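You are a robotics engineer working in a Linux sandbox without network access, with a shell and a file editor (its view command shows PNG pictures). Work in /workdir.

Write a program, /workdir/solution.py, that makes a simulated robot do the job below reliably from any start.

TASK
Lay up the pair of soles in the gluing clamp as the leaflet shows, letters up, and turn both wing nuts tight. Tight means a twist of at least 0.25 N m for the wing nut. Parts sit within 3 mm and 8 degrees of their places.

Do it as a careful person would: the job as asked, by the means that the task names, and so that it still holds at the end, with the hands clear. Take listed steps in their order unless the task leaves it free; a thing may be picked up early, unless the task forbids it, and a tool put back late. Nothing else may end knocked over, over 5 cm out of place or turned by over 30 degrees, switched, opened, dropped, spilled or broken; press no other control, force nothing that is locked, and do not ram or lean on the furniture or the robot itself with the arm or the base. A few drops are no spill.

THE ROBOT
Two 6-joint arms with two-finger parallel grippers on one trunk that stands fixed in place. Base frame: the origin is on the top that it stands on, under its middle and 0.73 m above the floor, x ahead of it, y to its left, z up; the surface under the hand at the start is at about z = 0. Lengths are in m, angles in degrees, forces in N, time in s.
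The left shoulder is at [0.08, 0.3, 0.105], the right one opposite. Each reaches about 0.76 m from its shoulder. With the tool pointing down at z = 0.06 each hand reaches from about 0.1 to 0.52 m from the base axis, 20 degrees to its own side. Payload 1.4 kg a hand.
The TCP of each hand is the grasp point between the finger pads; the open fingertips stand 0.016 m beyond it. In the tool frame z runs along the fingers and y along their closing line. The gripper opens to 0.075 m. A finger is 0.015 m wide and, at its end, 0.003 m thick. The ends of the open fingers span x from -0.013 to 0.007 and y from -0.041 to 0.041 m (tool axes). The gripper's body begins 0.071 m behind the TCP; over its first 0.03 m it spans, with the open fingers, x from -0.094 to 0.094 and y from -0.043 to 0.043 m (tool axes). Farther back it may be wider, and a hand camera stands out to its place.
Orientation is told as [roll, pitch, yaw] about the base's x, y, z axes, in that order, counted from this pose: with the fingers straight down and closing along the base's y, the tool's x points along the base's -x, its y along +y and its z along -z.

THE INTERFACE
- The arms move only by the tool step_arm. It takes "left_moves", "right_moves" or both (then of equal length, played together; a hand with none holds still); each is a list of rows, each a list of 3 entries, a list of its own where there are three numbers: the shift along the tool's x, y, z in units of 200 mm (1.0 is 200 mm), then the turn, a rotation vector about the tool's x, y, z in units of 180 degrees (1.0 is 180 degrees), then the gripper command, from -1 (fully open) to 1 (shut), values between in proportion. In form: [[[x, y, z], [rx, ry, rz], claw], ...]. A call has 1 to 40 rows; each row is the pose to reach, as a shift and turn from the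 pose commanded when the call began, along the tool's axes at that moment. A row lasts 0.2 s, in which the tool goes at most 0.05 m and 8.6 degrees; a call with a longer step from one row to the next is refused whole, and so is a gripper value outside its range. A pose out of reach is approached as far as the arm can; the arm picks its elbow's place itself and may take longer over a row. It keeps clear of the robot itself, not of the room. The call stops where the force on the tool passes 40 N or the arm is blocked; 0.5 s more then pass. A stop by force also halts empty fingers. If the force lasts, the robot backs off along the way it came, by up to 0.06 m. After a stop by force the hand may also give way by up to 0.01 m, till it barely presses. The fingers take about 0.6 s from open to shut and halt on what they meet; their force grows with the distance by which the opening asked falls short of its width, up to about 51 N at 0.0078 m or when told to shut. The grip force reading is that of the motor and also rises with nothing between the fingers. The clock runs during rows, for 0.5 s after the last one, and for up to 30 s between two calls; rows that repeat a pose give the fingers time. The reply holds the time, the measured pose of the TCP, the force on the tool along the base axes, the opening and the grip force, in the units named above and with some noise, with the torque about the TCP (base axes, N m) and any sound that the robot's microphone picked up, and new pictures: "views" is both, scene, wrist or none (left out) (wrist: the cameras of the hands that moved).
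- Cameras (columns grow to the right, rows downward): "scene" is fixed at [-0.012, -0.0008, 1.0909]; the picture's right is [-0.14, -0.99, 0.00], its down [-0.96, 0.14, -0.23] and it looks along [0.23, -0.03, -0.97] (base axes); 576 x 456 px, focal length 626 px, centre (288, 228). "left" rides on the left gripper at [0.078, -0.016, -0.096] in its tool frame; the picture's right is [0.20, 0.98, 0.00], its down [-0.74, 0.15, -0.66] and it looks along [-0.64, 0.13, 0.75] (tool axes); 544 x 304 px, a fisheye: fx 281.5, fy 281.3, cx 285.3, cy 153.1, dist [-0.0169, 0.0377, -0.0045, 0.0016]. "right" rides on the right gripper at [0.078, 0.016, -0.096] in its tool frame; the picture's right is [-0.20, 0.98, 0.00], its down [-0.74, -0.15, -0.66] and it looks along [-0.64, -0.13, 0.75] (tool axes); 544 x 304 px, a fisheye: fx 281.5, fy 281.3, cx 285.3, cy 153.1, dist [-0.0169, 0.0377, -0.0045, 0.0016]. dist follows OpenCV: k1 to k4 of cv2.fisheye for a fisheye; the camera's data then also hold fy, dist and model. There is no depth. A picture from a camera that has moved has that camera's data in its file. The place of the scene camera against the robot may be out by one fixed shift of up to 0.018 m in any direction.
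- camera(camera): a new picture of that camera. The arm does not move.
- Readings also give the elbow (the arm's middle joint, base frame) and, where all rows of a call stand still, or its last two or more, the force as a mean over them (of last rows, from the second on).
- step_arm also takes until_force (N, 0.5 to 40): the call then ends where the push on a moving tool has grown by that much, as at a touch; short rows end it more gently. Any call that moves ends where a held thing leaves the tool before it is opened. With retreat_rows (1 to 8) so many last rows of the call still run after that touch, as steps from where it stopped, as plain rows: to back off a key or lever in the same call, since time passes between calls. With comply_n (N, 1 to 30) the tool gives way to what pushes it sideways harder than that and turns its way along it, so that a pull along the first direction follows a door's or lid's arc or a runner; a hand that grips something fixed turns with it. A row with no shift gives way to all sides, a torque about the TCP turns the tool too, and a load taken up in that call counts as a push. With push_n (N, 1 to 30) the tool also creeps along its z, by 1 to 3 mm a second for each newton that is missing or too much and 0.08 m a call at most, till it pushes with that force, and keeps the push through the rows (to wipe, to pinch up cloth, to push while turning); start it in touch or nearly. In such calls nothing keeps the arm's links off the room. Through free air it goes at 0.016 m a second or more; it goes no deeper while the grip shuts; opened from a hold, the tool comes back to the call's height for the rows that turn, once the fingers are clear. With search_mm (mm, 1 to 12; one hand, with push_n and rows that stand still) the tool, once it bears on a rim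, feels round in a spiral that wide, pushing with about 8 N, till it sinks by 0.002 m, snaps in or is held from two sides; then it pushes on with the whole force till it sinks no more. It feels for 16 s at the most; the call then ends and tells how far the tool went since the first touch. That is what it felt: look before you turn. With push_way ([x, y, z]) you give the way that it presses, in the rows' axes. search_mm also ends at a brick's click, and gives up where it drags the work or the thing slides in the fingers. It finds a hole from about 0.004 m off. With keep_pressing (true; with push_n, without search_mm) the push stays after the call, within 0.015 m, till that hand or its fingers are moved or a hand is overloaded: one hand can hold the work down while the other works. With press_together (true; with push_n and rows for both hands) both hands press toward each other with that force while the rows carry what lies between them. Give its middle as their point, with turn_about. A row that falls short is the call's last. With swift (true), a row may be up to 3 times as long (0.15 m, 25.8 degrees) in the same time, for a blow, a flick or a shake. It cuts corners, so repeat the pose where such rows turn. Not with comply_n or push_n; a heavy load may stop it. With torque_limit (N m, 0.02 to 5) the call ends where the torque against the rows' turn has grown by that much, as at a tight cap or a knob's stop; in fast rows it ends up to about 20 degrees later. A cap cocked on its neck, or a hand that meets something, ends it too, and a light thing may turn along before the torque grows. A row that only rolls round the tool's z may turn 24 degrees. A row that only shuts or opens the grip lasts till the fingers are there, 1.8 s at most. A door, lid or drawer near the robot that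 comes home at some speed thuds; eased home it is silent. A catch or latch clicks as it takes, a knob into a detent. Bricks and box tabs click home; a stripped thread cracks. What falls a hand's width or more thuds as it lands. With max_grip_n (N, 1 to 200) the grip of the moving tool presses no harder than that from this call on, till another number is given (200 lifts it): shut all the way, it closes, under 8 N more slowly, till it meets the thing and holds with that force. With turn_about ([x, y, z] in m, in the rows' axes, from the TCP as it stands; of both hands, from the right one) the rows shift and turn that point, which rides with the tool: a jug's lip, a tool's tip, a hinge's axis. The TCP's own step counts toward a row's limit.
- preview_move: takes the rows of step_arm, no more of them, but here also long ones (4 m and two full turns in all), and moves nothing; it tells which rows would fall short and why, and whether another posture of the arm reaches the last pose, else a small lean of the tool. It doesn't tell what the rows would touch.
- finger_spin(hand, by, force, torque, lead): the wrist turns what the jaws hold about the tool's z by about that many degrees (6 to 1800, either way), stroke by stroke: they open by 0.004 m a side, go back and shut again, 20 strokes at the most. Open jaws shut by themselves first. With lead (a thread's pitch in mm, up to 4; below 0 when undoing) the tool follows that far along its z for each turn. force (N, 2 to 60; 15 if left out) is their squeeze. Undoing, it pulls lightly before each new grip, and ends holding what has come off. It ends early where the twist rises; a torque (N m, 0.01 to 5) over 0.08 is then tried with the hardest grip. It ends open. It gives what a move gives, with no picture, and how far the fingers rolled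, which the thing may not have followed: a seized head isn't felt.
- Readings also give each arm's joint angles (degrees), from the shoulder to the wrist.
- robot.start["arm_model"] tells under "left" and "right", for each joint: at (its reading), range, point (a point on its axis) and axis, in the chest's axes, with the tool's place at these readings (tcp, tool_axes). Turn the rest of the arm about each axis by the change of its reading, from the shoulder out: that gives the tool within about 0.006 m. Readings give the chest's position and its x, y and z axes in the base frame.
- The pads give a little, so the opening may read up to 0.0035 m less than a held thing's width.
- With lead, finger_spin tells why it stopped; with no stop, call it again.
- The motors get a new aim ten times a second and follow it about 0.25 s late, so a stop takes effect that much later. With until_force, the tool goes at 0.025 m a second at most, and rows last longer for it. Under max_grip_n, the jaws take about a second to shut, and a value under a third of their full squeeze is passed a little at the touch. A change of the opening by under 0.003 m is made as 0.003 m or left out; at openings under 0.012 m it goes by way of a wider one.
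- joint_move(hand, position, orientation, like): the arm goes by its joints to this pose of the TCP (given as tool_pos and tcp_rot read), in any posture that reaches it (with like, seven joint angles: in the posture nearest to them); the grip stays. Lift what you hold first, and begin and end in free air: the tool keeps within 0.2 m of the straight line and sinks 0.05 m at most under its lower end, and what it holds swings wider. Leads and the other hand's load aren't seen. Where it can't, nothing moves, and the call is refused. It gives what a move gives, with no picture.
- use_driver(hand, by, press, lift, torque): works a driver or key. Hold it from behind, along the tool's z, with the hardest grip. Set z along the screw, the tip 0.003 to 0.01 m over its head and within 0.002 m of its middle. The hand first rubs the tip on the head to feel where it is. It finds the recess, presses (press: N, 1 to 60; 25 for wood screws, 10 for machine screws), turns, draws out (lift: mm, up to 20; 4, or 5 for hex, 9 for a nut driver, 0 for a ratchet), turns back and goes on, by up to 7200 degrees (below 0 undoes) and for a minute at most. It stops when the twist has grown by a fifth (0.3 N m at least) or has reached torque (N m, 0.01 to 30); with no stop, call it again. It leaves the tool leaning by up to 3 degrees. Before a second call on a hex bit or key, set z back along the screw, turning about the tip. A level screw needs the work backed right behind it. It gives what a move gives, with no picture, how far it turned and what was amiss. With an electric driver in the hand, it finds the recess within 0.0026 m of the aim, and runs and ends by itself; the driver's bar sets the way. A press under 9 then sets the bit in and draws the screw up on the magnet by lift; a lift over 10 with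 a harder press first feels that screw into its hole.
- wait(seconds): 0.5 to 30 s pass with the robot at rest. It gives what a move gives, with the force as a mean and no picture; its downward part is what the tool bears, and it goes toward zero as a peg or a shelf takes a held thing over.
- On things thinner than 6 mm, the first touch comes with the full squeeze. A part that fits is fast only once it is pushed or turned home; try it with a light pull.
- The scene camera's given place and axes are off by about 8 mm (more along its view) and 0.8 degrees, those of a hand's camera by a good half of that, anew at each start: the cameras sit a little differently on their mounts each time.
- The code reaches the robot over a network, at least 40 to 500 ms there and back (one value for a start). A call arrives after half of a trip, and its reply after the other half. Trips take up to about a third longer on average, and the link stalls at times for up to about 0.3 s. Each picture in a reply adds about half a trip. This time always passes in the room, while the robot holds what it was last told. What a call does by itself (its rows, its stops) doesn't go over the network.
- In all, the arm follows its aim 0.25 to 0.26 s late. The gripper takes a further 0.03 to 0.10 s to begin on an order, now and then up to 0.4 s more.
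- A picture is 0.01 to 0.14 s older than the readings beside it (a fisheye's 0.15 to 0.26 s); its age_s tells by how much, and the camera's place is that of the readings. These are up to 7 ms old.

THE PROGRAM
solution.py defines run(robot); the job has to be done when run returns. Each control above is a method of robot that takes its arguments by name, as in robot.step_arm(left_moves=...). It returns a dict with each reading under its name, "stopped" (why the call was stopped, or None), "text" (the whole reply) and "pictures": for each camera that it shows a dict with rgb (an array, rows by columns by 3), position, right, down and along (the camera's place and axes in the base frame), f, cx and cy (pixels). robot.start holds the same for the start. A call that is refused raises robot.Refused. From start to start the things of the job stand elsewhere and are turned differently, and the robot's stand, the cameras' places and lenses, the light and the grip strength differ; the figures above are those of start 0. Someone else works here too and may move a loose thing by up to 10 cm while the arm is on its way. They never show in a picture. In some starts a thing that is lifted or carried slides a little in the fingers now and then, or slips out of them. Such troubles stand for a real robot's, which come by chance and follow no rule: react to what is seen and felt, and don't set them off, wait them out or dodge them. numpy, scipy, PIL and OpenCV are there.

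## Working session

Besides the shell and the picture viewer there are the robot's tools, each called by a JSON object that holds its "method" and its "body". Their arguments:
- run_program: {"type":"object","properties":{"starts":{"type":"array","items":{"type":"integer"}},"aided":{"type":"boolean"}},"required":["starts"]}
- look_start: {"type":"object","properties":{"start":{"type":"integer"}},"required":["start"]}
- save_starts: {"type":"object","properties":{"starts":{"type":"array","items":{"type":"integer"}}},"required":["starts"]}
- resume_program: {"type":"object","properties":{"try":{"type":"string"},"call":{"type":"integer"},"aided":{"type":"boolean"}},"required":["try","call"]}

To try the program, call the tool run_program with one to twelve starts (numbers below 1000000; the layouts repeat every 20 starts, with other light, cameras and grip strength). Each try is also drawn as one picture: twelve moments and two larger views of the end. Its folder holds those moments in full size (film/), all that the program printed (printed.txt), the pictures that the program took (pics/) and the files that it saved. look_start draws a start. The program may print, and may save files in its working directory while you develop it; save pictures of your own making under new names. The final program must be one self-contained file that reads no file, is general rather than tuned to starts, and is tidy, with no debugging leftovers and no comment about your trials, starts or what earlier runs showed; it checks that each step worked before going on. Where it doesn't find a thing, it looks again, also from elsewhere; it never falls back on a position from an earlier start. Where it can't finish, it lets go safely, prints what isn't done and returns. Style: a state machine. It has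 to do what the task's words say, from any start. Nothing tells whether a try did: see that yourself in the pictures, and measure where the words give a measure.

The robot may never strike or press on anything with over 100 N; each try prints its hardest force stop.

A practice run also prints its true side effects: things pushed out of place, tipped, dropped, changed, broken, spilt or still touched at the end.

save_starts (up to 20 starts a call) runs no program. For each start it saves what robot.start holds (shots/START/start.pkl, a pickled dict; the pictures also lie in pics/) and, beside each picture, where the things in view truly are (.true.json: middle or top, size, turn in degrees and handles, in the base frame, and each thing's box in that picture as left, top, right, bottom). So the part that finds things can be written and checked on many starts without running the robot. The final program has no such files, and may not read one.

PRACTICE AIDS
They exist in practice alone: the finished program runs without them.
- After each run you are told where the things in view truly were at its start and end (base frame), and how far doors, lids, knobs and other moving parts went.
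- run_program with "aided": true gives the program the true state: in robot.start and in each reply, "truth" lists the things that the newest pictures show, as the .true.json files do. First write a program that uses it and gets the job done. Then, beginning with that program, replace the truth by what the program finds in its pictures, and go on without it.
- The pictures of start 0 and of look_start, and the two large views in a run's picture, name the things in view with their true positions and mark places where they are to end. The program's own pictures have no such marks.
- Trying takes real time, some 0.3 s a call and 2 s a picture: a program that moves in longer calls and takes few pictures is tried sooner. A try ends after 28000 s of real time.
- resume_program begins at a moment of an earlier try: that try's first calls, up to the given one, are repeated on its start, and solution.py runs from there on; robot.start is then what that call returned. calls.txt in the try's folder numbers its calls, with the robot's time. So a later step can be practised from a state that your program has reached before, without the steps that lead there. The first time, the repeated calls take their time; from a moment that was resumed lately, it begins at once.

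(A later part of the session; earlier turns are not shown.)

```bash
cd /workdir; ls runs/003_start1 runs/003_start1/pics | head -50; cut -c1-400 runs/003_start1/printed.txt | head -30; cat runs/003_start1/calls.txt | cut -c1-200 | head
```

```text
runs/003_start1:
calls.txt
film
film.png
log.pkl
pics
printed.txt
solution.py

runs/003_start1/pics:
000_left.json
000_left.png
000_right.json
000_right.png
000_scene.json
000_scene.png
001_left.json
001_left.png
002_left.json
002_left.png
003_left.json
003_left.png
005_left.json
005_left.png
006_left.json
006_left.png
007_left.json
007_left.png
009_left.json
009_left.png
010_left.json
010_left.png
012_left.json
012_left.png
013_left.json
013_left.png
014_left.json
014_left.png
016_left.json
016_left.png
017_left.json
017_left.png
019_left.json
019_left.png
020_right.json
020_right.png
/workdir/runs/003_start1 ['.link', 'solution.py', 'printed.txt', 'pics'] True 2
['Refused', 'start']
left [0.33 0.05 0.2 ] [0, 0, -30] -> [0.3677, 0.1913, 0.1588] [-0.3, -0.3, -12.7] [-0.5, -0.1, -2.2] [18.5, 22.6, 0.0, 69.5, 87.5, 89.7, 5.8] None
clock: 1.4
left_tool_pos: [0.3677, 0.1913, 0.1588]
left_tcp_rot: [-0.3, -0.3, -12.7]
left_contact_force: [-0.5, -0.1, -2.2]
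left_torque: [-0.02, 0.0, -0.02]
left_width: 0.075
left_grip_force: 0.1
left_joint angles: [18.5, 22.6, 0.0, 69.5, 87.5, 89.7, 5.8]
left_elbow: [0.1749, 0.2611, 0.3491]
left hand out of reach, approached as far as the arm can: row 4 (row 4: joint 4 at its end (1 is at the shoulder); short by 0.039 m and 4.0 degrees)
right_tool_pos: [0.3979, -0.2982, 0.1308]
right_tcp_rot: [0.1, 0.1, -0.2]
right_contact_force: [-0.1, 0.4, 0.1]
right_torque: [0.03, 0.0, 0.03]
right_width: 0.075
right_grip_force: 0.0
right_joint angles: [0.2, 25.0, 0.0, 72.7, 82.4, 89.9, 0.4]
right_elbow: [0.191, -0.3001, 0.3439]
left joints allow a turn about the tool's z of: [130.0, -110.0]
chest position: [0.0, 0.0, 0.1049]
chest axes: [[1.0, 0.0, 0.0], [0.0, 1.0, 0.0], [0.0, 0.0, 1.0]]
dict_keys(['stopped', 'text', 'clock', 'left_tool_pos', 'left_tcp_rot', 'left_contact_force', 'left_torque', 'left_width', 'left_grip_force', 'left_joint angles', 'left_elbow', 'left hand out of reach, approached as far as the arm can', 'right_tool_pos', 'right_tcp_rot', 'right_contact_force', 'right_torque', 'right_width', 'right_grip_force', 'right_joint angles', 'right_elbow', "left joints allo
[{'name': 'steel clamp bed', 'centre': [0.293, -0.116, 0.049], 'size': [0.2, 0.2, 0.078], 'yaw': -90.0, 'tilt': 0, 'foot_top_z': [0.01, 0.088]}, {'name': 'black left outsole', 'centre': [0.291, 0.058, 0.021], 'size': [0.165, 0.067, 0.008], 'yaw': -3.0, 'tilt': 0, 'foot_top_z': [0.017, 0.025]}, {'name': 'white left midsole', 'centre': [0.291, -0.292, 0.022], 'size': [0.165, 0.067, 0.01], 'yaw': 2.0
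left [0.44 0.   0.16] [0, -20, 0] -> [0.4867, 0.1764, 0.121] [-0.6, -20.1, 17.3] [-4.1, 1.3, -2.0] [17.1, 31.6, 0.0, 64.6, 66.6, 100.7, 32.7] None
left [ 0.44 -0.08  0.13] [0, -20, 0] -> [0.51, 0.1014, 0.0911] [-0.5, -20.0, 17.3] [-2.9, 1.6, -0.4] [24.9, 46.6, 0.0, 46.3, 71.6, 102.9, 40.3] None
left [ 0.36 -0.08  0.13] [0, 0, 0] -> [0.4346, 0.0778, 0.0899] [0.1, -0.4, 16.9] [5.0, -2.2, 1.6] [26.8, 48.9, 0.0, 43.0, 87.9, 90.3, 43.7] None
left [ 0.3  -0.1   0.13] [0, 0, -20] -> [0.3831, 0.0398, 0.0891] [-0.2, -0.1, -2.8] [3.2, -3.5, 1.5] [35.5, 43.0, 0.0, 53.7, 83.2, 89.9, 32.7] None
1 1.4 s step_arm
2 3.7 s step_arm
3 5.5 s step_arm
4 7.4 s step_arm
5 9.2 s step_arm
6 11.4 s step_arm
7 13.5 s step_arm
8 17.1 s step_arm
9 18.9 s step_arm
10 20.8 s step_arm
```

```bash
cd /workdir; mkdir -p dev; cat > dev/kin0.py <<'EOF'
import pickle,numpy as np
from scipy.spatial.transform import Rotation as Rot
np.set_printoptions(precision=4,suppress=True,linewidth=200)
for st in [0,6,12,17]:
  d=pickle.load(open(f'shots/{st}/start.pkl','rb'))
  for side in ['left','right']:
    m=d['arm_model'][side]
    # bring to canonical: q=(0,0,0,90,90,90,0)
    q=np.array([0,0,0,90,90,90,0.])
    P=[np.array(p) for p in m['point']];A=[np.array(a) for a in m['axis']];t=np.array(m['tcp']);T=np.array(m['tool_axes']).T
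    for i in range(7):
        if i==2: continue
        R=Rot.from_rotvec(A[i]/np.linalg.norm(A[i])*np.radians(q[i]-m['at'][i])).as_matrix()
        for j in range(i+1,7):
            P[j]=P[i]+R@(P[j]-P[i]);A[j]=R@A[j]
        t=P[i]+R@(t-P[i]);T=R@T
    print(st,side,np.array(P).ravel(),t)
    if st==0: print(np.array(A),T)
EOF
python3 dev/kin0.py; python3 -c "
import cv2,numpy as np
ims=[cv2.imread(f'runs/003_start1/pics/{i}.png') for i in ['002_left','003_left','006_left','007_left','009_left','020_right']]
im=np.vstack([np.hstack(ims[:2]),np.hstack(ims[2:4]),np.hstack(ims[4:])])
cv2.imwrite(f'tmp/a.png',im)
"
```

```text
0 left [ 0.06    0.3    -0.0409  0.08    0.3     0.      0.08    0.3     0.      0.08    0.2999  0.264   0.3249  0.3     0.324   0.3645  0.3     0.25    0.325   0.3     0.2147] [0.2809 0.3    0.0837]
[[ 0.      0.     -1.    ]
 [ 0.      1.      0.    ]
 [ 0.      0.      0.    ]
 [ 0.      1.      0.    ]
 [ 0.      1.      0.    ]
 [ 1.     -0.     -0.0001]
 [ 0.     -0.      1.    ]] [[-1. -0. -0.]
 [-0.  1.  0.]
 [ 0.  0. -1.]]
0 right [ 0.06   -0.3    -0.0409  0.08   -0.3     0.      0.08   -0.3     0.      0.08   -0.2999  0.264   0.325  -0.2999  0.324   0.3645 -0.3     0.25    0.325  -0.3     0.2147] [ 0.281  -0.3     0.0837]
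[[ 0.      0.      1.    ]
 [-0.0001  1.      0.    ]
 [ 0.      0.      0.    ]
 [-0.0001  1.      0.    ]
 [-0.0001  1.      0.    ]
 [-1.     -0.0001  0.0002]
 [-0.0002 -0.0001 -1.    ]] [[-1.     -0.0001 -0.0002]
 [-0.0001  1.     -0.0001]
 [ 0.0002 -0.0001 -1.    ]]
6 left [ 0.06    0.3    -0.0409  0.08    0.3     0.      0.08    0.3     0.      0.08    0.3     0.264   0.325   0.3     0.324   0.3645  0.3     0.25    0.325   0.3     0.2147] [0.281  0.3    0.0837]
6 right [ 0.06   -0.3    -0.0409  0.08   -0.3     0.      0.08   -0.3     0.      0.08   -0.2999  0.2641  0.325  -0.2999  0.324   0.3644 -0.3     0.2501  0.325  -0.3     0.2147] [ 0.281  -0.2999  0.0838]
12 left [ 0.06    0.3    -0.0409  0.08    0.3     0.      0.08    0.3     0.      0.08    0.3     0.264   0.325   0.3     0.324   0.3645  0.3     0.2501  0.325   0.3     0.2147] [0.281  0.3    0.0837]
12 right [ 0.06   -0.3    -0.0409  0.08   -0.3     0.      0.08   -0.3     0.      0.08   -0.3     0.2641  0.325  -0.2999  0.324   0.3644 -0.3     0.2499  0.325  -0.2999  0.2147] [ 0.281  -0.3     0.0837]
17 left [ 0.06    0.3    -0.0409  0.08    0.3     0.      0.08    0.3     0.      0.08    0.3     0.2641  0.3249  0.3     0.3241  0.3645  0.3     0.25    0.325   0.3     0.2148] [0.281  0.3    0.0837]
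17 right [ 0.06   -0.3    -0.0409  0.08   -0.3     0.      0.08   -0.3     0.      0.08   -0.2999  0.2641  0.325  -0.2999  0.324   0.3645 -0.3     0.25    0.325  -0.3     0.2147] [ 0.281  -0.3     0.0837]
```

View /workdir/tmp/a.png

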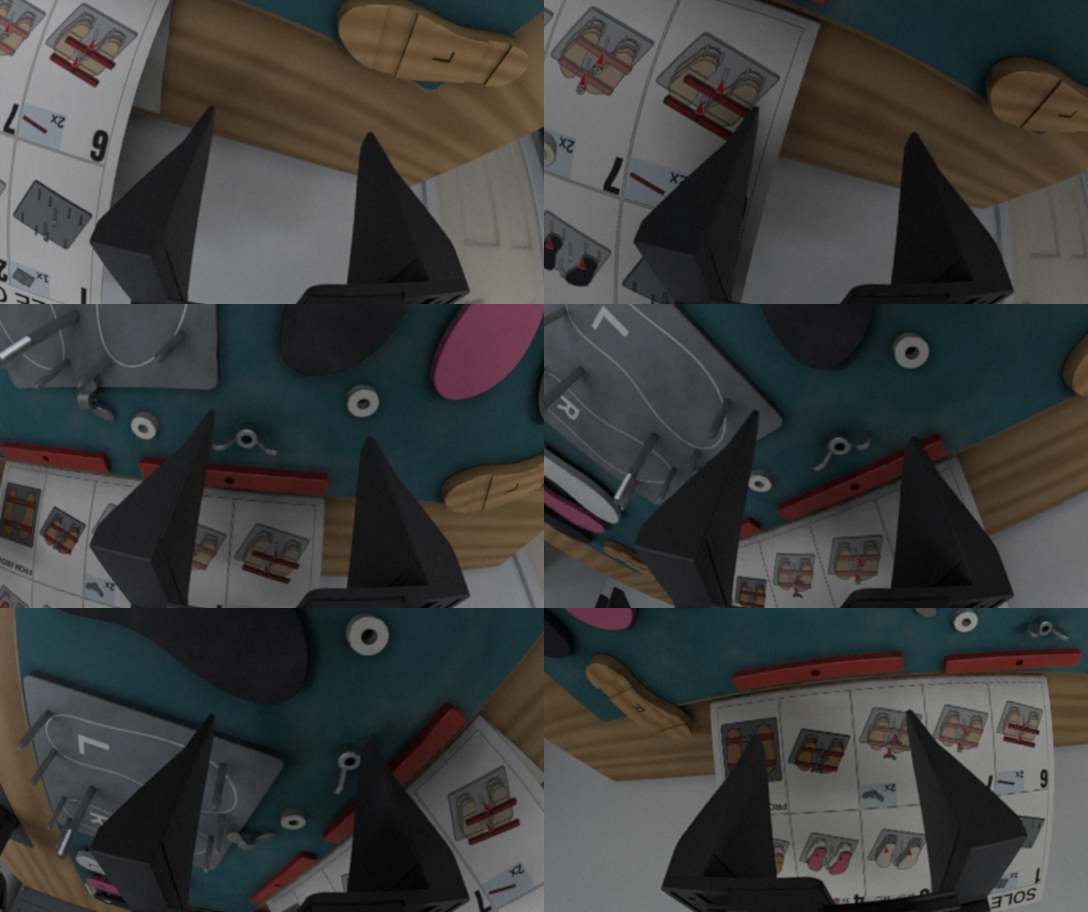

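```bash
cd /workdir; cat > dev/kin.py <<'EOF'
import numpy as np
from scipy.spatial.transform import Rotation as Rot
R0=np.diag([-1.,1,-1])
def Rrpy(r): return Rot.from_euler('xyz',r,degrees=True).as_matrix()@R0
def rx(a): c,s=np.cos(np.radians(a)),np.sin(np.radians(a)); return np.array([[1,0,0],[0,c,-s],[0,s,c]])
def ry(a): c,s=np.cos(np.radians(a)),np.sin(np.radians(a)); return np.array([[c,0,s],[0,1,0],[-s,0,c]])
def rz(a): c,s=np.cos(np.radians(a)),np.sin(np.radians(a)); return np.array([[c,-s,0],[s,c,0],[0,0,1]])
LO=np.array([-148,-88,2,-88,2,-118.]);HI=np.array([173,118,175,88,178,118.])
UP,FORE,FANG=0.264,np.hypot(0.245,0.06),np.degrees(np.arctan2(0.06,0.245))
def ik(side,p,R):
    sg=1 if side=='left' else -1
    W=p-R@np.array([0.044,0,0.1663])-np.array([0.06,0.3*sg,0.105])
    az=np.degrees(np.arctan2(W[1],W[0]))
    M=rz(-az)@R@R0   # = ry(pitch) rx(roll) rz(spin)
    pitch=np.degrees(np.arctan2(M[0,2],M[2,2]));roll=np.degrees(np.arcsin(-M[1,2]));spin=np.degrees(np.arctan2(M[1,0],M[1,1]))
    r=np.hypot(W[0],W[1])-0.02+0.074*np.sin(np.radians(pitch));h=W[2]+0.074*np.cos(np.radians(pitch))
    d=np.hypot(r,h)
    if d>UP+FORE-1e-4 or d<0.05: return None
    q2=np.degrees(np.arctan2(r,h)-np.arccos((UP**2+d*d-FORE**2)/(2*UP*d)))
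    bend=np.degrees(np.arccos((d*d-UP**2-FORE**2)/(2*UP*FORE)))
    q3=bend+FANG
    q4=pitch-q2-q3+180
    return np.array([-sg*az,q2,q3,q4,90+sg*roll,sg*spin])
def margin(side,p,R):
    q=ik(side,np.array(p,float),R)
    if q is None: return -99
    return min((q-LO).min(),(HI-q).min())
def fk(side,q):
    sg=1 if side=='left' else -1
    A=rz(-sg*q[0]);p=np.array([0.06,0.3*sg,0.105])+A@[0.02,0,0]
    A=A@ry(q[1]);p=p+A@[0,0,UP]
    A=A@ry(q[2]-90);p=p+A@[0.245,0,0.06]
    A=A@ry(q[3]-90);p=p+A@[0,0,-0.074]
    A=A@rx(sg*(q[4]-90))@rz(sg*q[5])@R0
    return p+A@[0.044,0,0.1663],A
if __name__=='__main__':
    import pickle
    np.set_printoptions(precision=3,suppress=True,linewidth=200)
    for o in pickle.load(open('runs/003_start1/log.pkl','rb'))[::3]+[pickle.load(open('runs/003_start1/log.pkl','rb'))[-1]]:
        for s in ['left','right']:
            q=np.delete(o[s+'_joint angles'],2)
            print(s,ik(s,np.array(o[s+'_tool_pos']),Rrpy(o[s+'_tcp_rot']))-q, (fk(s,q)[0]-o[s+'_tool_pos'])*1000)
    print('max roll-axis radius by z, and pitch (neg = fingers outward)')
    for pitch in [10,0,-5,-10,-20,-30,-45]:
        out=[]
        for z in [0.02,0.04,0.06,0.08,0.10,0.12,0.14,0.16,0.2,0.25]:
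            ok=[r for r in np.arange(0.02,0.8,0.002) if margin('left',[0.06+r,0.3,z],Rrpy([0,pitch,0]))>1]
            out.append(f'{z}:{min(ok):.2f}-{max(ok):.3f}' if ok else f'{z}:none')
        print(pitch,' '.join(out))
EOF
python3 dev/kin.py
```

```text
left [ 0.035  0.03   0.046 -0.006  0.032  0.035] [0.138 0.092 0.335]
right [ 0.003 -0.017 -0.004  0.02  -0.001  0.003] [ 0.079 -0.023 -0.124]
left [ 0.006 -0.146  0.238 -0.112  0.049  0.006] [ 0.205 -0.209 -0.075]
right [ 0.003 -0.017 -0.004  0.02  -0.001  0.003] [ 0.079 -0.023 -0.124]
left [ 0.062  0.037 -0.014 -0.036  0.049  0.062] [0.099 0.374 0.202]
right [ 0.003 -0.017 -0.004  0.02  -0.001  0.003] [ 0.079 -0.023 -0.124]
left [ 0.035 -0.034  0.059 -0.031  0.008  0.035] [0.162 0.219 0.015]
right [ 0.018 -0.02   0.023 -0.004 -0.001  0.018] [ 0.079 -0.123 -0.024]
left [ 0.062  0.056 -0.018 -0.029  0.025  0.015] [-0.121  0.23   0.124]
right [ 0.003 -0.02   0.023 -0.004 -0.001  0.003] [ 0.079 -0.023 -0.024]
left [ 0.031  0.046 -0.039 -0.003  0.039  0.027] [-0.188  0.02   0.003]
right [-0.033 -0.039  0.062 -0.043  0.008 -0.073] [0.015 0.299 0.058]
max roll-axis radius by z, and pitch (neg = fingers outward)
10 0.02:0.02-0.410 0.04:0.02-0.396 0.06:0.02-0.378 0.08:0.02-0.358 0.1:0.04-0.332 0.12:0.08-0.294 0.14:0.15-0.228 0.16:none 0.2:none 0.25:none
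0 0.02:0.02-0.464 0.04:0.02-0.454 0.06:0.02-0.442 0.08:0.02-0.426 0.1:0.04-0.408 0.12:0.06-0.386 0.14:0.09-0.356 0.16:0.13-0.312 0.2:none 0.25:none
-5 0.02:0.02-0.488 0.04:0.02-0.478 0.06:0.02-0.468 0.08:0.02-0.456 0.1:0.04-0.442 0.12:0.06-0.422 0.14:0.08-0.400 0.16:0.11-0.368 0.2:none 0.25:none
-10 0.02:0.02-0.508 0.04:0.02-0.502 0.06:0.02-0.494 0.08:0.03-0.484 0.1:0.04-0.470 0.12:0.05-0.456 0.14:0.07-0.436 0.16:0.10-0.414 0.2:0.17-0.338 0.25:none
-20 0.02:0.02-0.552 0.04:0.02-0.546 0.06:0.02-0.538 0.08:0.03-0.528 0.1:0.04-0.518 0.12:0.05-0.508 0.14:0.06-0.496 0.16:0.07-0.482 0.2:0.11-0.440 0.25:0.22-0.338
-30 0.02:0.05-0.596 0.04:0.05-0.590 0.06:0.05-0.582 0.08:0.05-0.574 0.1:0.05-0.566 0.12:0.05-0.556 0.14:0.05-0.544 0.16:0.06-0.532 0.2:0.08-0.502 0.25:0.13-0.452
-45 0.02:0.13-0.660 0.04:0.12-0.656 0.06:0.10-0.650 0.08:0.09-0.642 0.1:0.09-0.636 0.12:0.09-0.626 0.14:0.09-0.616 0.16:0.09-0.606 0.2:0.09-0.580 0.25:0.09-0.540
```

View /workdir/runs/003_start1/film.png

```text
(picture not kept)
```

```bash
cd /workdir; ls -la runs/003_start1/film; file runs/003_start1/film/* | head -20; python3 -c "
import pickle
L=pickle.load(open('runs/003_start1/log.pkl','rb'))
print(L[11]['text']); print(L[5]['pictures']['left'].keys()); print(L[5]['truth'][0])"
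```

```text
total 2700
drwxr-xr-x 2 agent agent   4096 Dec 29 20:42 .
drwxr-xr-x 4 agent agent   4096 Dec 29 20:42 ..
-rw-r--r-- 1 agent agent 248370 Jan  1  1970 00_0s.png
-rw-r--r-- 1 agent agent 224938 Jan  1  1970 01_6s.png
-rw-r--r-- 1 agent agent 224938 Jan  1  1970 02_6s.png
-rw-r--r-- 1 agent agent 224239 Jan  1  1970 03_11s.png
-rw-r--r-- 1 agent agent 224831 Jan  1  1970 04_17s.png
-rw-r--r-- 1 agent agent 224831 Jan  1  1970 05_17s.png
-rw-r--r-- 1 agent agent 224145 Jan  1  1970 06_23s.png
-rw-r--r-- 1 agent agent 224145 Jan  1  1970 07_23s.png
-rw-r--r-- 1 agent agent 225288 Jan  1  1970 08_30s.png
-rw-r--r-- 1 agent agent 224803 Jan  1  1970 09_35s.png
-rw-r--r-- 1 agent agent 224803 Jan  1  1970 10_35s.png
-rw-r--r-- 1 agent agent 249404 Jan  1  1970 11_36s.png
clock: 26.2
left_tool_pos: [0.2597, 0.2706, 0.032]
left_tcp_rot: [0.2, -1.6, 31.1]
left_contact_force: [2.5, 2.0, 1.1]
left_mean force: [2.89, 1.89, 0.71]
left_torque: [0.03, 0.0, 0.0]
left_width: 0.0749
left_grip_force: 0.1
left_joint angles: [2.3, -4.7, 0.0, 130.5, 53.0, 91.1, 33.4]
left_elbow: [0.0581, 0.2999, 0.3681]
right_tool_pos: [0.3979, -0.2982, 0.1307]
right_tcp_rot: [0.1, 0.1, -0.2]
right_contact_force: [-0.4, -0.3, 0.1]
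right_mean force: [-0.06, 0.28, 0.22]
right_torque: [0.01, 0.0, 0.01]
right_width: 0.075
right_grip_force: 0.0
right_joint angles: [0.2, 25.0, 0.0, 72.7, 82.4, 89.9, 0.4]
right_elbow: [0.1911, -0.2998, 0.3439]
left joints allow a turn about the tool's z of: [170.0, -80.0]
chest position: [0.0, 0.0, 0.1049]
chest axes: [[1.0, 0.0, 0.0], [0.0, 1.0, 0.0], [0.0, 0.0, 1.0]]
dict_keys(['position', 'right', 'down', 'along', 'f', 'cx', 'cy', 'fy', 'dist', 'model', 'age_s', 'rgb'])
{'name': 'steel clamp bed', 'centre': [0.293, -0.116, 0.049], 'size': [0.2, 0.2, 0.078], 'yaw': -90.0, 'tilt': 0, 'foot_top_z': [0.01, 0.088]}bash: file: command not found
```

```bash
cd /workdir; cat > dev/xl.py <<'EOF'
import numpy as np, pickle
from kin import *
LOG=[]
class Arm:
    def __init__(s,robot,side):
        s.r=robot; s.side=side; d=robot.start; s.sync(d); s.g=-1
    def sync(s,d):
        s.p=np.array(d[s.side+'_tool_pos']); s.R=Rrpy(d[s.side+'_tcp_rot'])
    def go(s,p,rpy,g=None,views='wrist',step=0.04,hold=2,tag='',**kw):
        p=np.array(p,float);R=Rrpy(rpy) if np.ndim(rpy)==1 else rpy
        if margin(s.side,p,R)<0.5:
            print('UNREACHABLE',s.side,p,rpy,ik(s.side,p,R)); return None
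        if g is not None: s.g=g
        rv=Rot.from_matrix(s.R.T@R).as_rotvec(degrees=True)
        n=int(max(1,np.ceil(np.linalg.norm(p-s.p)/step),np.ceil(np.linalg.norm(rv)/8)))
        path=[(s.p+(p-s.p)*(i+1)/n,s.R@Rot.from_rotvec(rv*(i+1)/n,degrees=True).as_matrix()) for i in range(n)]
        if min(margin(s.side,*x) for x in path)<0.3:
            qa,qb=ik(s.side,s.p,s.R),ik(s.side,p,R); n=int(n*1.4)+1
            path=[fk(s.side,qa+(qb-qa)*(i+1)/n) for i in range(n)]
            print('joint path, min z',min(x[0][2] for x in path))
        rows=[[list(s.R.T@(a-s.p)/0.2),list(Rot.from_matrix(s.R.T@b).as_rotvec(degrees=True)/180),s.g] for a,b in path]
        rows+=[rows[-1]]*hold
        a={s.side+'_moves':rows}
        if views: a['views']=views
        o=s.r.step_arm(**a,**kw)
        s.p=p;s.R=R
        if o['stopped'] or 'out of reach' in o['text']: s.sync(o); print('!!',o['stopped'])
        print(len(LOG),tag,s.side,np.round(p,4),np.round(rpy,1) if np.ndim(rpy)==1 else '','->',o[s.side+'_tool_pos'],o[s.side+'_tcp_rot'],o[s.side+'_contact_force'],o[s.side+'_width'])
        o['tag']=tag;o['side']=s.side;LOG.append(o)
        return o
    def view(s,tgt,dist,yaw,pitch=0,roll=0,off=0.0,**kw):
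        """put tgt on a ray 'off' degrees above the picture centre"""
        R=Rrpy([roll,pitch,yaw]);sg=1 if s.side=='left' else -1
        c=np.array([0.078,-0.016*sg,-0.096]);al=np.array([-0.64,0.13*sg,0.75]);dn=np.array([-0.74,0.15*sg,-0.66])
        d=al*np.cos(np.radians(off))-dn*np.sin(np.radians(off))
        return s.go(np.array(tgt)-R@(c+d*dist),[roll,pitch,yaw],**kw)
def save(): pickle.dump(LOG,open('log.pkl','wb'))
EOF
cat > solution.py <<'EOF'
import sys; sys.path.insert(0,'/workdir/dev')
from xl import *
def run(robot):
    L=Arm(robot,'left');R=Arm(robot,'right')
    B=[0.243,-0.066,0.016]
    R.go([0.33,-0.25,0.14],[0,0,0],views=None)
    for yaw,pitch in [(0,0),(30,0),(60,0),(90,0),(120,0),(45,-15),(45,5),(-20,0),(-45,0)]:
        R.view(B,0.26,yaw,pitch,off=14,tag='bed')
    for t in [[0.19,-0.116,0.016],[0.30,-0.116,0.016],[0.30,-0.016,0.016],[0.19,-0.016,0.016]]:
        for yaw in [10,70]:
            R.view(t,0.215,yaw,0,off=16,tag='bedc')
    R.go([0.33,-0.2,0.13],[0,0,0],views=None)
    R.view([0.241,-0.242,0.027],0.17,0,5,off=15,tag='wl')
    R.view([0.241,-0.242,0.027],0.17,90,0,off=15,tag='wl')
    R.view([0.241,-0.242,0.02],0.2,70,-35,off=10,tag='wl side')
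    R.view([0.241,-0.337,0.025],0.17,90,0,off=15,tag='pr')
    R.view([0.241,-0.435,0.025],0.17,-90,0,off=15,tag='br')
    R.view([0.414,-0.393,0.025],0.17,-45,0,off=15,tag='pad')
    R.view([0.414,-0.393,0.025],0.17,45,0,off=15,tag='pad')
    R.view([0.414,-0.393,0.02],0.17,45,-30,off=10,tag='pad side')
    R.go([0.36,-0.25,0.10],[0,0,20],views=None)
    R.view([0.365,-0.156,0.019],0.135,23,0,off=8,tag='nut')
    R.view([0.365,-0.156,0.019],0.135,113,0,off=8,tag='nut')
    R.view([0.365,-0.156,0.019],0.14,23,-30,off=8,tag='nut')
    R.view([0.43,-0.171,0.019],0.16,0,0,off=12,tag='bar')
    R.go([0.36,-0.2,0.14],[0,-10,0],views=None)
    R.view([0.52,-0.2,0.07],0.17,0,-15,off=12,tag='leaflet')
    R.view([0.52,-0.05,0.07],0.19,10,-15,off=12,tag='leaflet')
    R.view([0.58,-0.1,0.18],0.22,10,-30,off=12,tag='leaflet')
    R.go([0.36,-0.25,0.14],[0,0,0],views=None)
    for g in [-1,-0.5,0,0.5,1]:
        R.go([0.25,-0.3,0.14],[0,0,0],g=g,hold=5,tag='grip')
    L.go([0.33,0.25,0.14],[0,0,0],views=None)
    L.view([0.241,0.206,0.025],0.17,-90,0,off=15,tag='pl')
    L.view([0.241,0.108,0.025],0.17,-90,0,off=15,tag='bl')
    L.view([0.241,0.108,0.02],0.2,-70,-35,off=10,tag='bl side')
    L.view([0.416,0.287,0.025],0.17,53,0,off=15,tag='padl')
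    save()
EOF
```

```text
(no output)
```

{"method": "run_program", "body": {"starts": [3]}}

```text
start 3: the program ran to its end; ended at 112 s after 44 calls; force stops 0; side effects: none; picture: runs/004_start3/film.png
truly, at the start (base frame, m): steel clamp bed middle [0.243, -0.066, 0.049], turned -90.0 degrees; black left outsole middle [0.241, 0.108, 0.021], turned -3.0 degrees; white left midsole middle [0.241, -0.242, 0.022], turned 2.0 degrees; pink left footbed middle [0.241, 0.206, 0.021], turned -2.0 degrees; left wooden pressure pad middle [0.416, 0.287, 0.019], turned 143.0 degrees; black right outsole middle [0.241, -0.435, 0.021], turned 3.0 degrees; white right midsole middle [0.241, 0.307, 0.022], turned -2.0 degrees; pink right footbed middle [0.241, -0.337, 0.021], turned 2.0 degrees; right wooden pressure pad middle [0.414, -0.393, 0.019], turned -45.0 degrees; red clamp bar middle [0.43, 0.039, 0.015], turned -90.0 degrees; white nylon washer middle [0.381, -0.031, 0.014], turned -90.0 degrees; red clamp bar middle [0.43, -0.171, 0.015], turned -90.0 degrees; white nylon washer middle [0.381, -0.101, 0.014], turned -90.0 degrees; wing nut middle [0.352, 0.145, 0.019], turned 70.0 degrees; wing nut middle [0.365, -0.156, 0.019], turned 113.0 degrees; clamp leaflet middle [0.56, -0.08, 0.133], turned -90.0 degrees
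truly, at the end (base frame, m): steel clamp bed middle [0.243, -0.066, 0.049], turned -90.0 degrees; black left outsole middle [0.241, 0.108, 0.021], turned -3.0 degrees; white left midsole middle [0.241, -0.242, 0.022], turned 2.0 degrees; pink left footbed middle [0.241, 0.206, 0.021], turned -2.0 degrees; left wooden pressure pad middle [0.416, 0.287, 0.019], turned 142.0 degrees; black right outsole middle [0.241, -0.435, 0.021], turned 3.0 degrees; white right midsole middle [0.241, 0.307, 0.022], turned -2.0 degrees; pink right footbed middle [0.241, -0.337, 0.021], turned 2.0 degrees; right wooden pressure pad middle [0.414, -0.393, 0.019], turned -45.0 degrees; red clamp bar middle [0.43, 0.039, 0.015], turned -90.0 degrees; white nylon washer middle [0.381, -0.031, 0.014], turned -90.0 degrees; red clamp bar middle [0.43, -0.171, 0.015], turned -90.0 degrees; white nylon washer middle [0.381, -0.101, 0.014], turned -90.0 degrees; wing nut middle [0.353, 0.147, 0.018], turned 70.0 degrees; wing nut middle [0.365, -0.154, 0.018], turned 113.0 degrees; teal work board middle [0.293, -0.066, 0.009], turned -90.0 degrees
] [2.6, -1.3, 1.0] 0.075
24 pad right [ 0.4188 -0.39    0.0812] [ 0  0 45] -> [0.418, -0.3902, 0.0806] [0.4, 0.2, 44.8] [2.8, -0.8, 0.5] 0.075
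25 pad side right [ 0.3912 -0.4139  0.0588] [  0 -30  45] -> [0.3907, -0.414, 0.0584] [0.1, -29.6, 44.7] [2.4, -1.4, 0.2] 0.075
26  right [ 0.36 -0.25  0.1 ] [ 0  0 20] -> [0.36, -0.249, 0.1004] [0.0, -0.1, 20.0] [-2.3, 0.1, -0.5] 0.075
27 nut right [ 0.3714 -0.1548  0.0357] [ 0  0 23] -> [0.3703, -0.1555, 0.0358] [0.0, -0.1, 23.3] [-1.6, -0.2, -0.9] 0.075
28 nut right [ 0.3638 -0.1496  0.0357] [  0   0 113] -> [0.3634, -0.1453, 0.0364] [-0.3, -1.1, 112.3] [2.2, 3.8, 4.2] 0.0748
29 nut right [ 0.3587 -0.1597  0.0389] [  0 -30  23] -> [0.3585, -0.1595, 0.039] [0.1, -30.0, 23.4] [0.5, 0.1, 1.1] 0.075
30 bar right [ 0.4325 -0.1716  0.0623] [0 0 0] -> [0.4321, -0.1722, 0.0638] [0.0, 0.2, 0.3] [-4.3, -1.4, 0.2] 0.075
31  right [ 0.36 -0.2   0.14] [  0 -10   0] -> [0.36, -0.2001, 0.1396] [0.2, -10.0, 0.1] [2.6, 0.6, 0.8] 0.075
32 leaflet right [ 0.5043 -0.1997  0.1197] [  0 -15   0] -> [0.5024, -0.1987, 0.1211] [0.2, -15.1, 0.0] [-3.8, -0.2, 0.8] 0.075
UNREACHABLE right [ 0.49076846 -0.05288507  0.13406056] [0, -15, 10] None
UNREACHABLE right [ 0.50997836 -0.10715388  0.24983984] [0, -30, 10] None
33  right [ 0.36 -0.25  0.14] [0 0 0] -> [0.3607, -0.2496, 0.1389] [-0.2, -0.1, -0.2] [3.2, 0.9, -0.1] 0.075
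34 grip right [ 0.25 -0.3   0.14] [0 0 0] -> [0.2502, -0.2999, 0.1405] [-0.3, -0.1, -0.2] [1.0, 1.3, 0.6] 0.075
35 grip right [ 0.25 -0.3   0.14] [0 0 0] -> [0.2497, -0.3, 0.1404] [-0.1, -0.1, 0.1] [-0.3, 0.2, -0.4] 0.0559
36 grip right [ 0.25 -0.3   0.14] [0 0 0] -> [0.2497, -0.2999, 0.1403] [-0.1, -0.1, 0.1] [0.1, 0.5, -0.2] 0.0379
37 grip right [ 0.25 -0.3   0.14] [0 0 0] -> [0.2497, -0.2998, 0.1402] [-0.1, -0.1, 0.1] [1.1, -0.6, 0.2] 0.0191
38 grip right [ 0.25 -0.3   0.14] [0 0 0] -> [0.2497, -0.2997, 0.1402] [-0.1, -0.1, 0.1] [0.2, 0.2, 1.4] 0.0
39  left [0.33 0.25 0.14] [0 0 0] -> [0.3299, 0.2494, 0.1395] [-0.3, 0.2, -0.1] [2.2, -0.1, 2.5] 0.075
40 pl left [0.2423 0.2005 0.0812] [  0   0 -90] -> [0.2419, 0.2011, 0.081] [-0.2, 0.1, -90.0] [1.1, -0.7, 0.8] 0.075
41 bl left [0.2423 0.1025 0.0812] [  0   0 -90] -> [0.2418, 0.1026, 0.0814] [-0.1, -0.2, -90.2] [-2.0, 2.8, -1.7] 0.075
42 bl side left [0.216  0.1639 0.0683] [  0 -35 -70] -> [0.2156, 0.1646, 0.0677] [0.0, -34.5, -70.0] [1.7, -0.5, 0.7] 0.075
43 padl left [0.4183 0.2921 0.0812] [ 0  0 53] -> [0.4176, 0.292, 0.0813] [-0.2, 0.0, 52.6] [-3.2, -0.3, -0.7] 0.075
```

```bash
cd /workdir; cat > dev/mont.py <<'EOF'
import sys,pickle,cv2,numpy as np
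def mont(ims,cols,out='/workdir/tmp/a.png',scale=1,labels=None):
    ims=[np.ascontiguousarray(i) for i in ims]
    if scale!=1: ims=[cv2.resize(i,None,fx=scale,fy=scale,interpolation=cv2.INTER_CUBIC if scale>1 else cv2.INTER_AREA) for i in ims]
    if labels is not None:
        ims=[i.copy() for i in ims]
        for i,l in zip(ims,labels): cv2.putText(i,str(l),(4,16),cv2.FONT_HERSHEY_SIMPLEX,0.5,(255,255,0),1)
    h=max(i.shape[0] for i in ims);w=max(i.shape[1] for i in ims)
    ims=[np.pad(i,((0,h-i.shape[0]),(0,w-i.shape[1]),(0,0))) for i in ims]
    while len(ims)%cols: ims.append(np.zeros_like(ims[0]))
    cv2.imwrite(out,np.vstack([np.hstack(ims[i:i+cols]) for i in range(0,len(ims),cols)])[...,::-1])
if __name__=='__main__':
    L=pickle.load(open(sys.argv[1]+'/log.pkl','rb'));idx=[int(a) for a in sys.argv[4:]]
    mont([L[i]['pictures'][L[i]['side']]['rgb'] for i in idx],int(sys.argv[2]),scale=float(sys.argv[3]),labels=idx)
EOF
cut -c1-70 runs/004_start3/printed.txt | head -27; python3 dev/mont.py runs/004_start3 2 1.4 1 3 4 6 10 13
```

```text
0  right [ 0.33 -0.25  0.14] [0 0 0] -> [0.3296, -0.2497, 0.1402] [0.2
1 bed right [ 0.2061 -0.0586  0.1507] [0 0 0] -> [0.2051, -0.0578, 0.1
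2 bed right [ 0.2074 -0.0781  0.1507] [ 0  0 30] -> [0.2072, -0.0784, 
3 bed right [ 0.2182 -0.0943  0.1507] [ 0  0 60] -> [0.218, -0.0941, 0
4 bed right [ 0.2356 -0.1029  0.1507] [ 0  0 90] -> [0.2361, -0.1029, 
5 bed right [ 0.2551 -0.1016  0.1507] [  0   0 120] -> [0.2555, -0.101
6 bed right [ 0.1879 -0.1107  0.1366] [  0 -15  45] -> [0.1881, -0.110
UNREACHABLE right [ 0.22009662 -0.07849329  0.15342585] [0, 5, 45] [52
7 bed right [ 0.2108 -0.0465  0.1507] [  0   0 -20] -> [0.2111, -0.046
8 bed right [ 0.2221 -0.0347  0.1507] [  0   0 -45] -> [0.2216, -0.034
9 bedc right [ 0.1794 -0.1159  0.1141] [ 0  0 10] -> [0.1791, -0.1157,
10 bedc right [ 0.1846 -0.1251  0.1141] [ 0  0 70] -> [0.1843, -0.1251
11 bedc right [ 0.2894 -0.1159  0.1141] [ 0  0 10] -> [0.29, -0.1152, 
12 bedc right [ 0.2946 -0.1251  0.1141] [ 0  0 70] -> [0.2938, -0.1252
13 bedc right [ 0.2894 -0.0159  0.1141] [ 0  0 10] -> [0.2891, -0.0151
14 bedc right [ 0.2946 -0.0251  0.1141] [ 0  0 70] -> [0.2947, -0.0249
15 bedc right [ 0.1794 -0.0159  0.1141] [ 0  0 10] -> [0.1784, -0.0168
16 bedc right [ 0.1846 -0.0251  0.1141] [ 0  0 70] -> [0.1846, -0.0246
17  right [ 0.33 -0.2   0.13] [0 0 0] -> [0.3305, -0.2001, 0.1294] [-0
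18 wl right [ 0.2513 -0.2433  0.0825] [0 5 0] -> [0.2502, -0.243, 0.08
19 wl right [ 0.2423 -0.2365  0.0832] [ 0  0 90] -> [0.2416, -0.2368, 
20 wl side right [ 0.216  -0.2979  0.0683] [  0 -35  70] -> [0.2163, -
21 pr right [ 0.2423 -0.3315  0.0812] [ 0  0 90] -> [0.2424, -0.3313, 
22 br right [ 0.2397 -0.4405  0.0812] [  0   0 -90] -> [0.2404, -0.441
23 pad right [ 0.417  -0.3978  0.0812] [  0   0 -45] -> [0.4172, -0.39
24 pad right [ 0.4188 -0.39    0.0812] [ 0  0 45] -> [0.418, -0.3902, 
25 pad side right [ 0.3912 -0.4139  0.0588] [  0 -30  45] -> [0.3907, 
```

View /workdir/tmp/a.png

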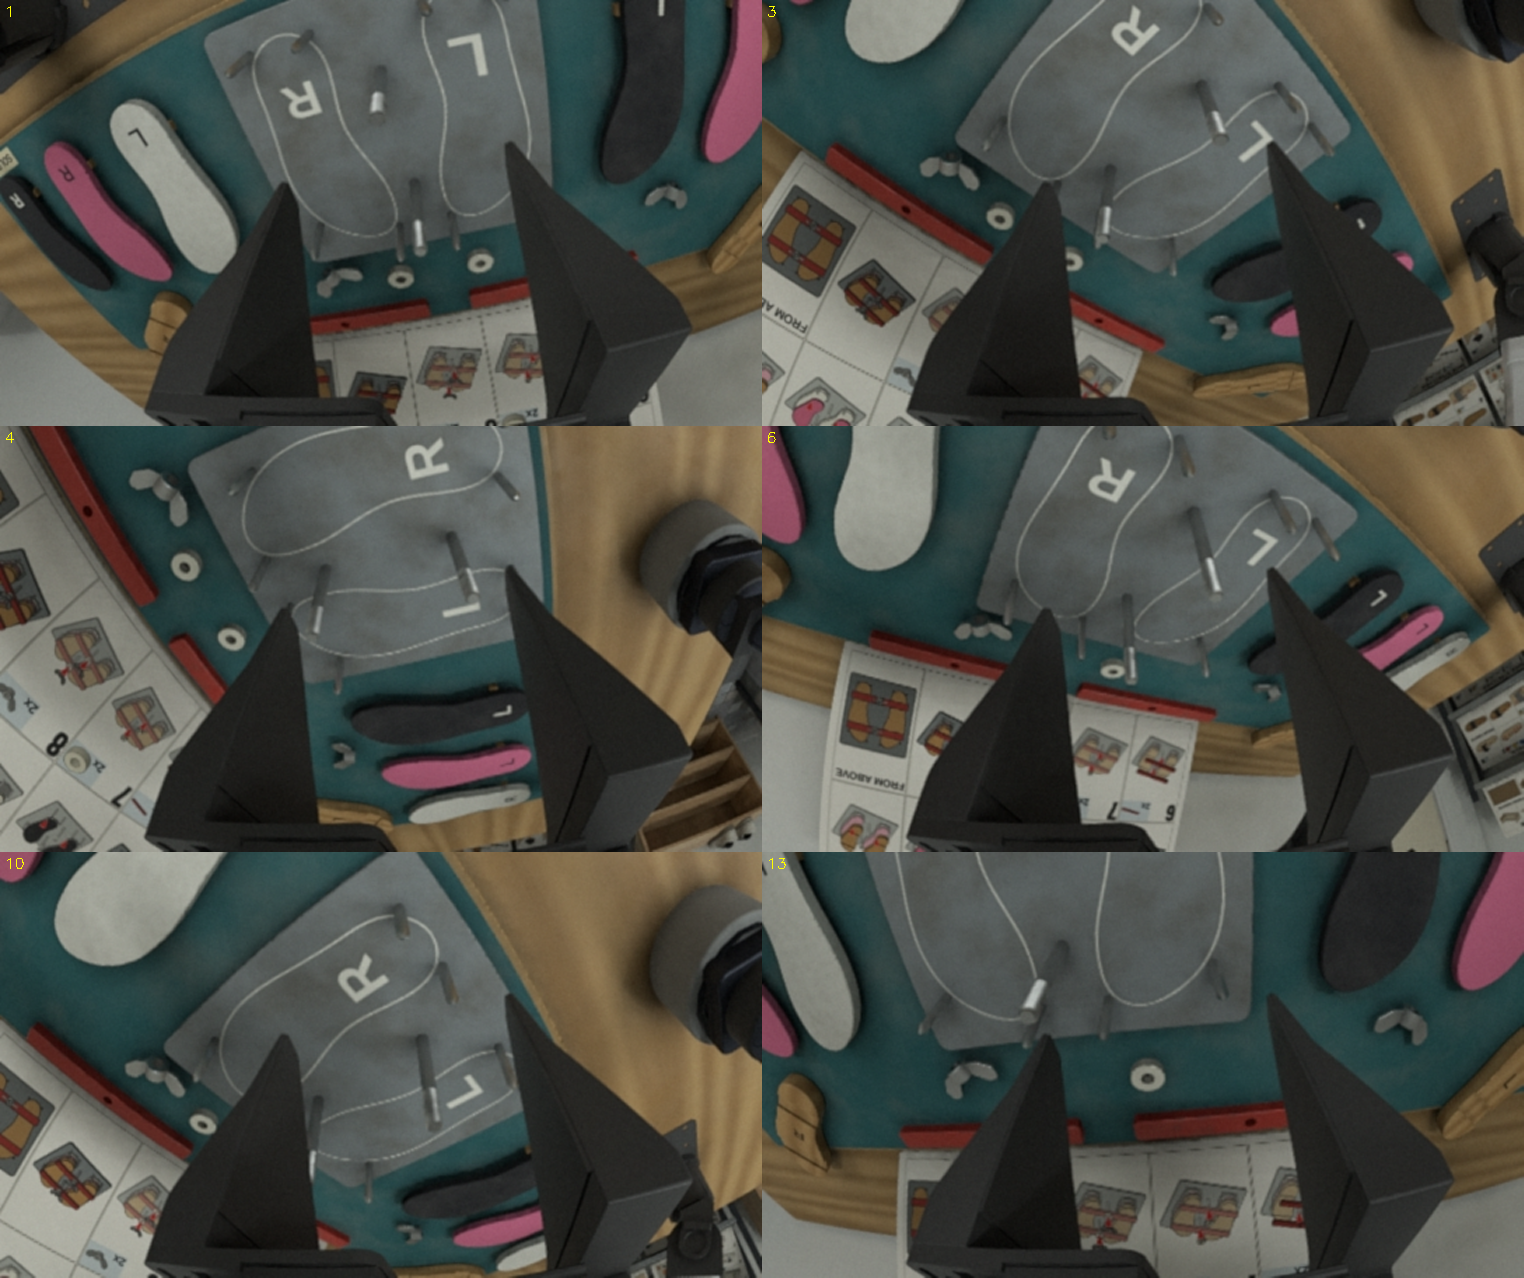

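```bash
cd /workdir; python3 dev/mont.py runs/004_start3 2 1.4 19 20 24 25 27 28 29 30
```

```text
(no output)
```

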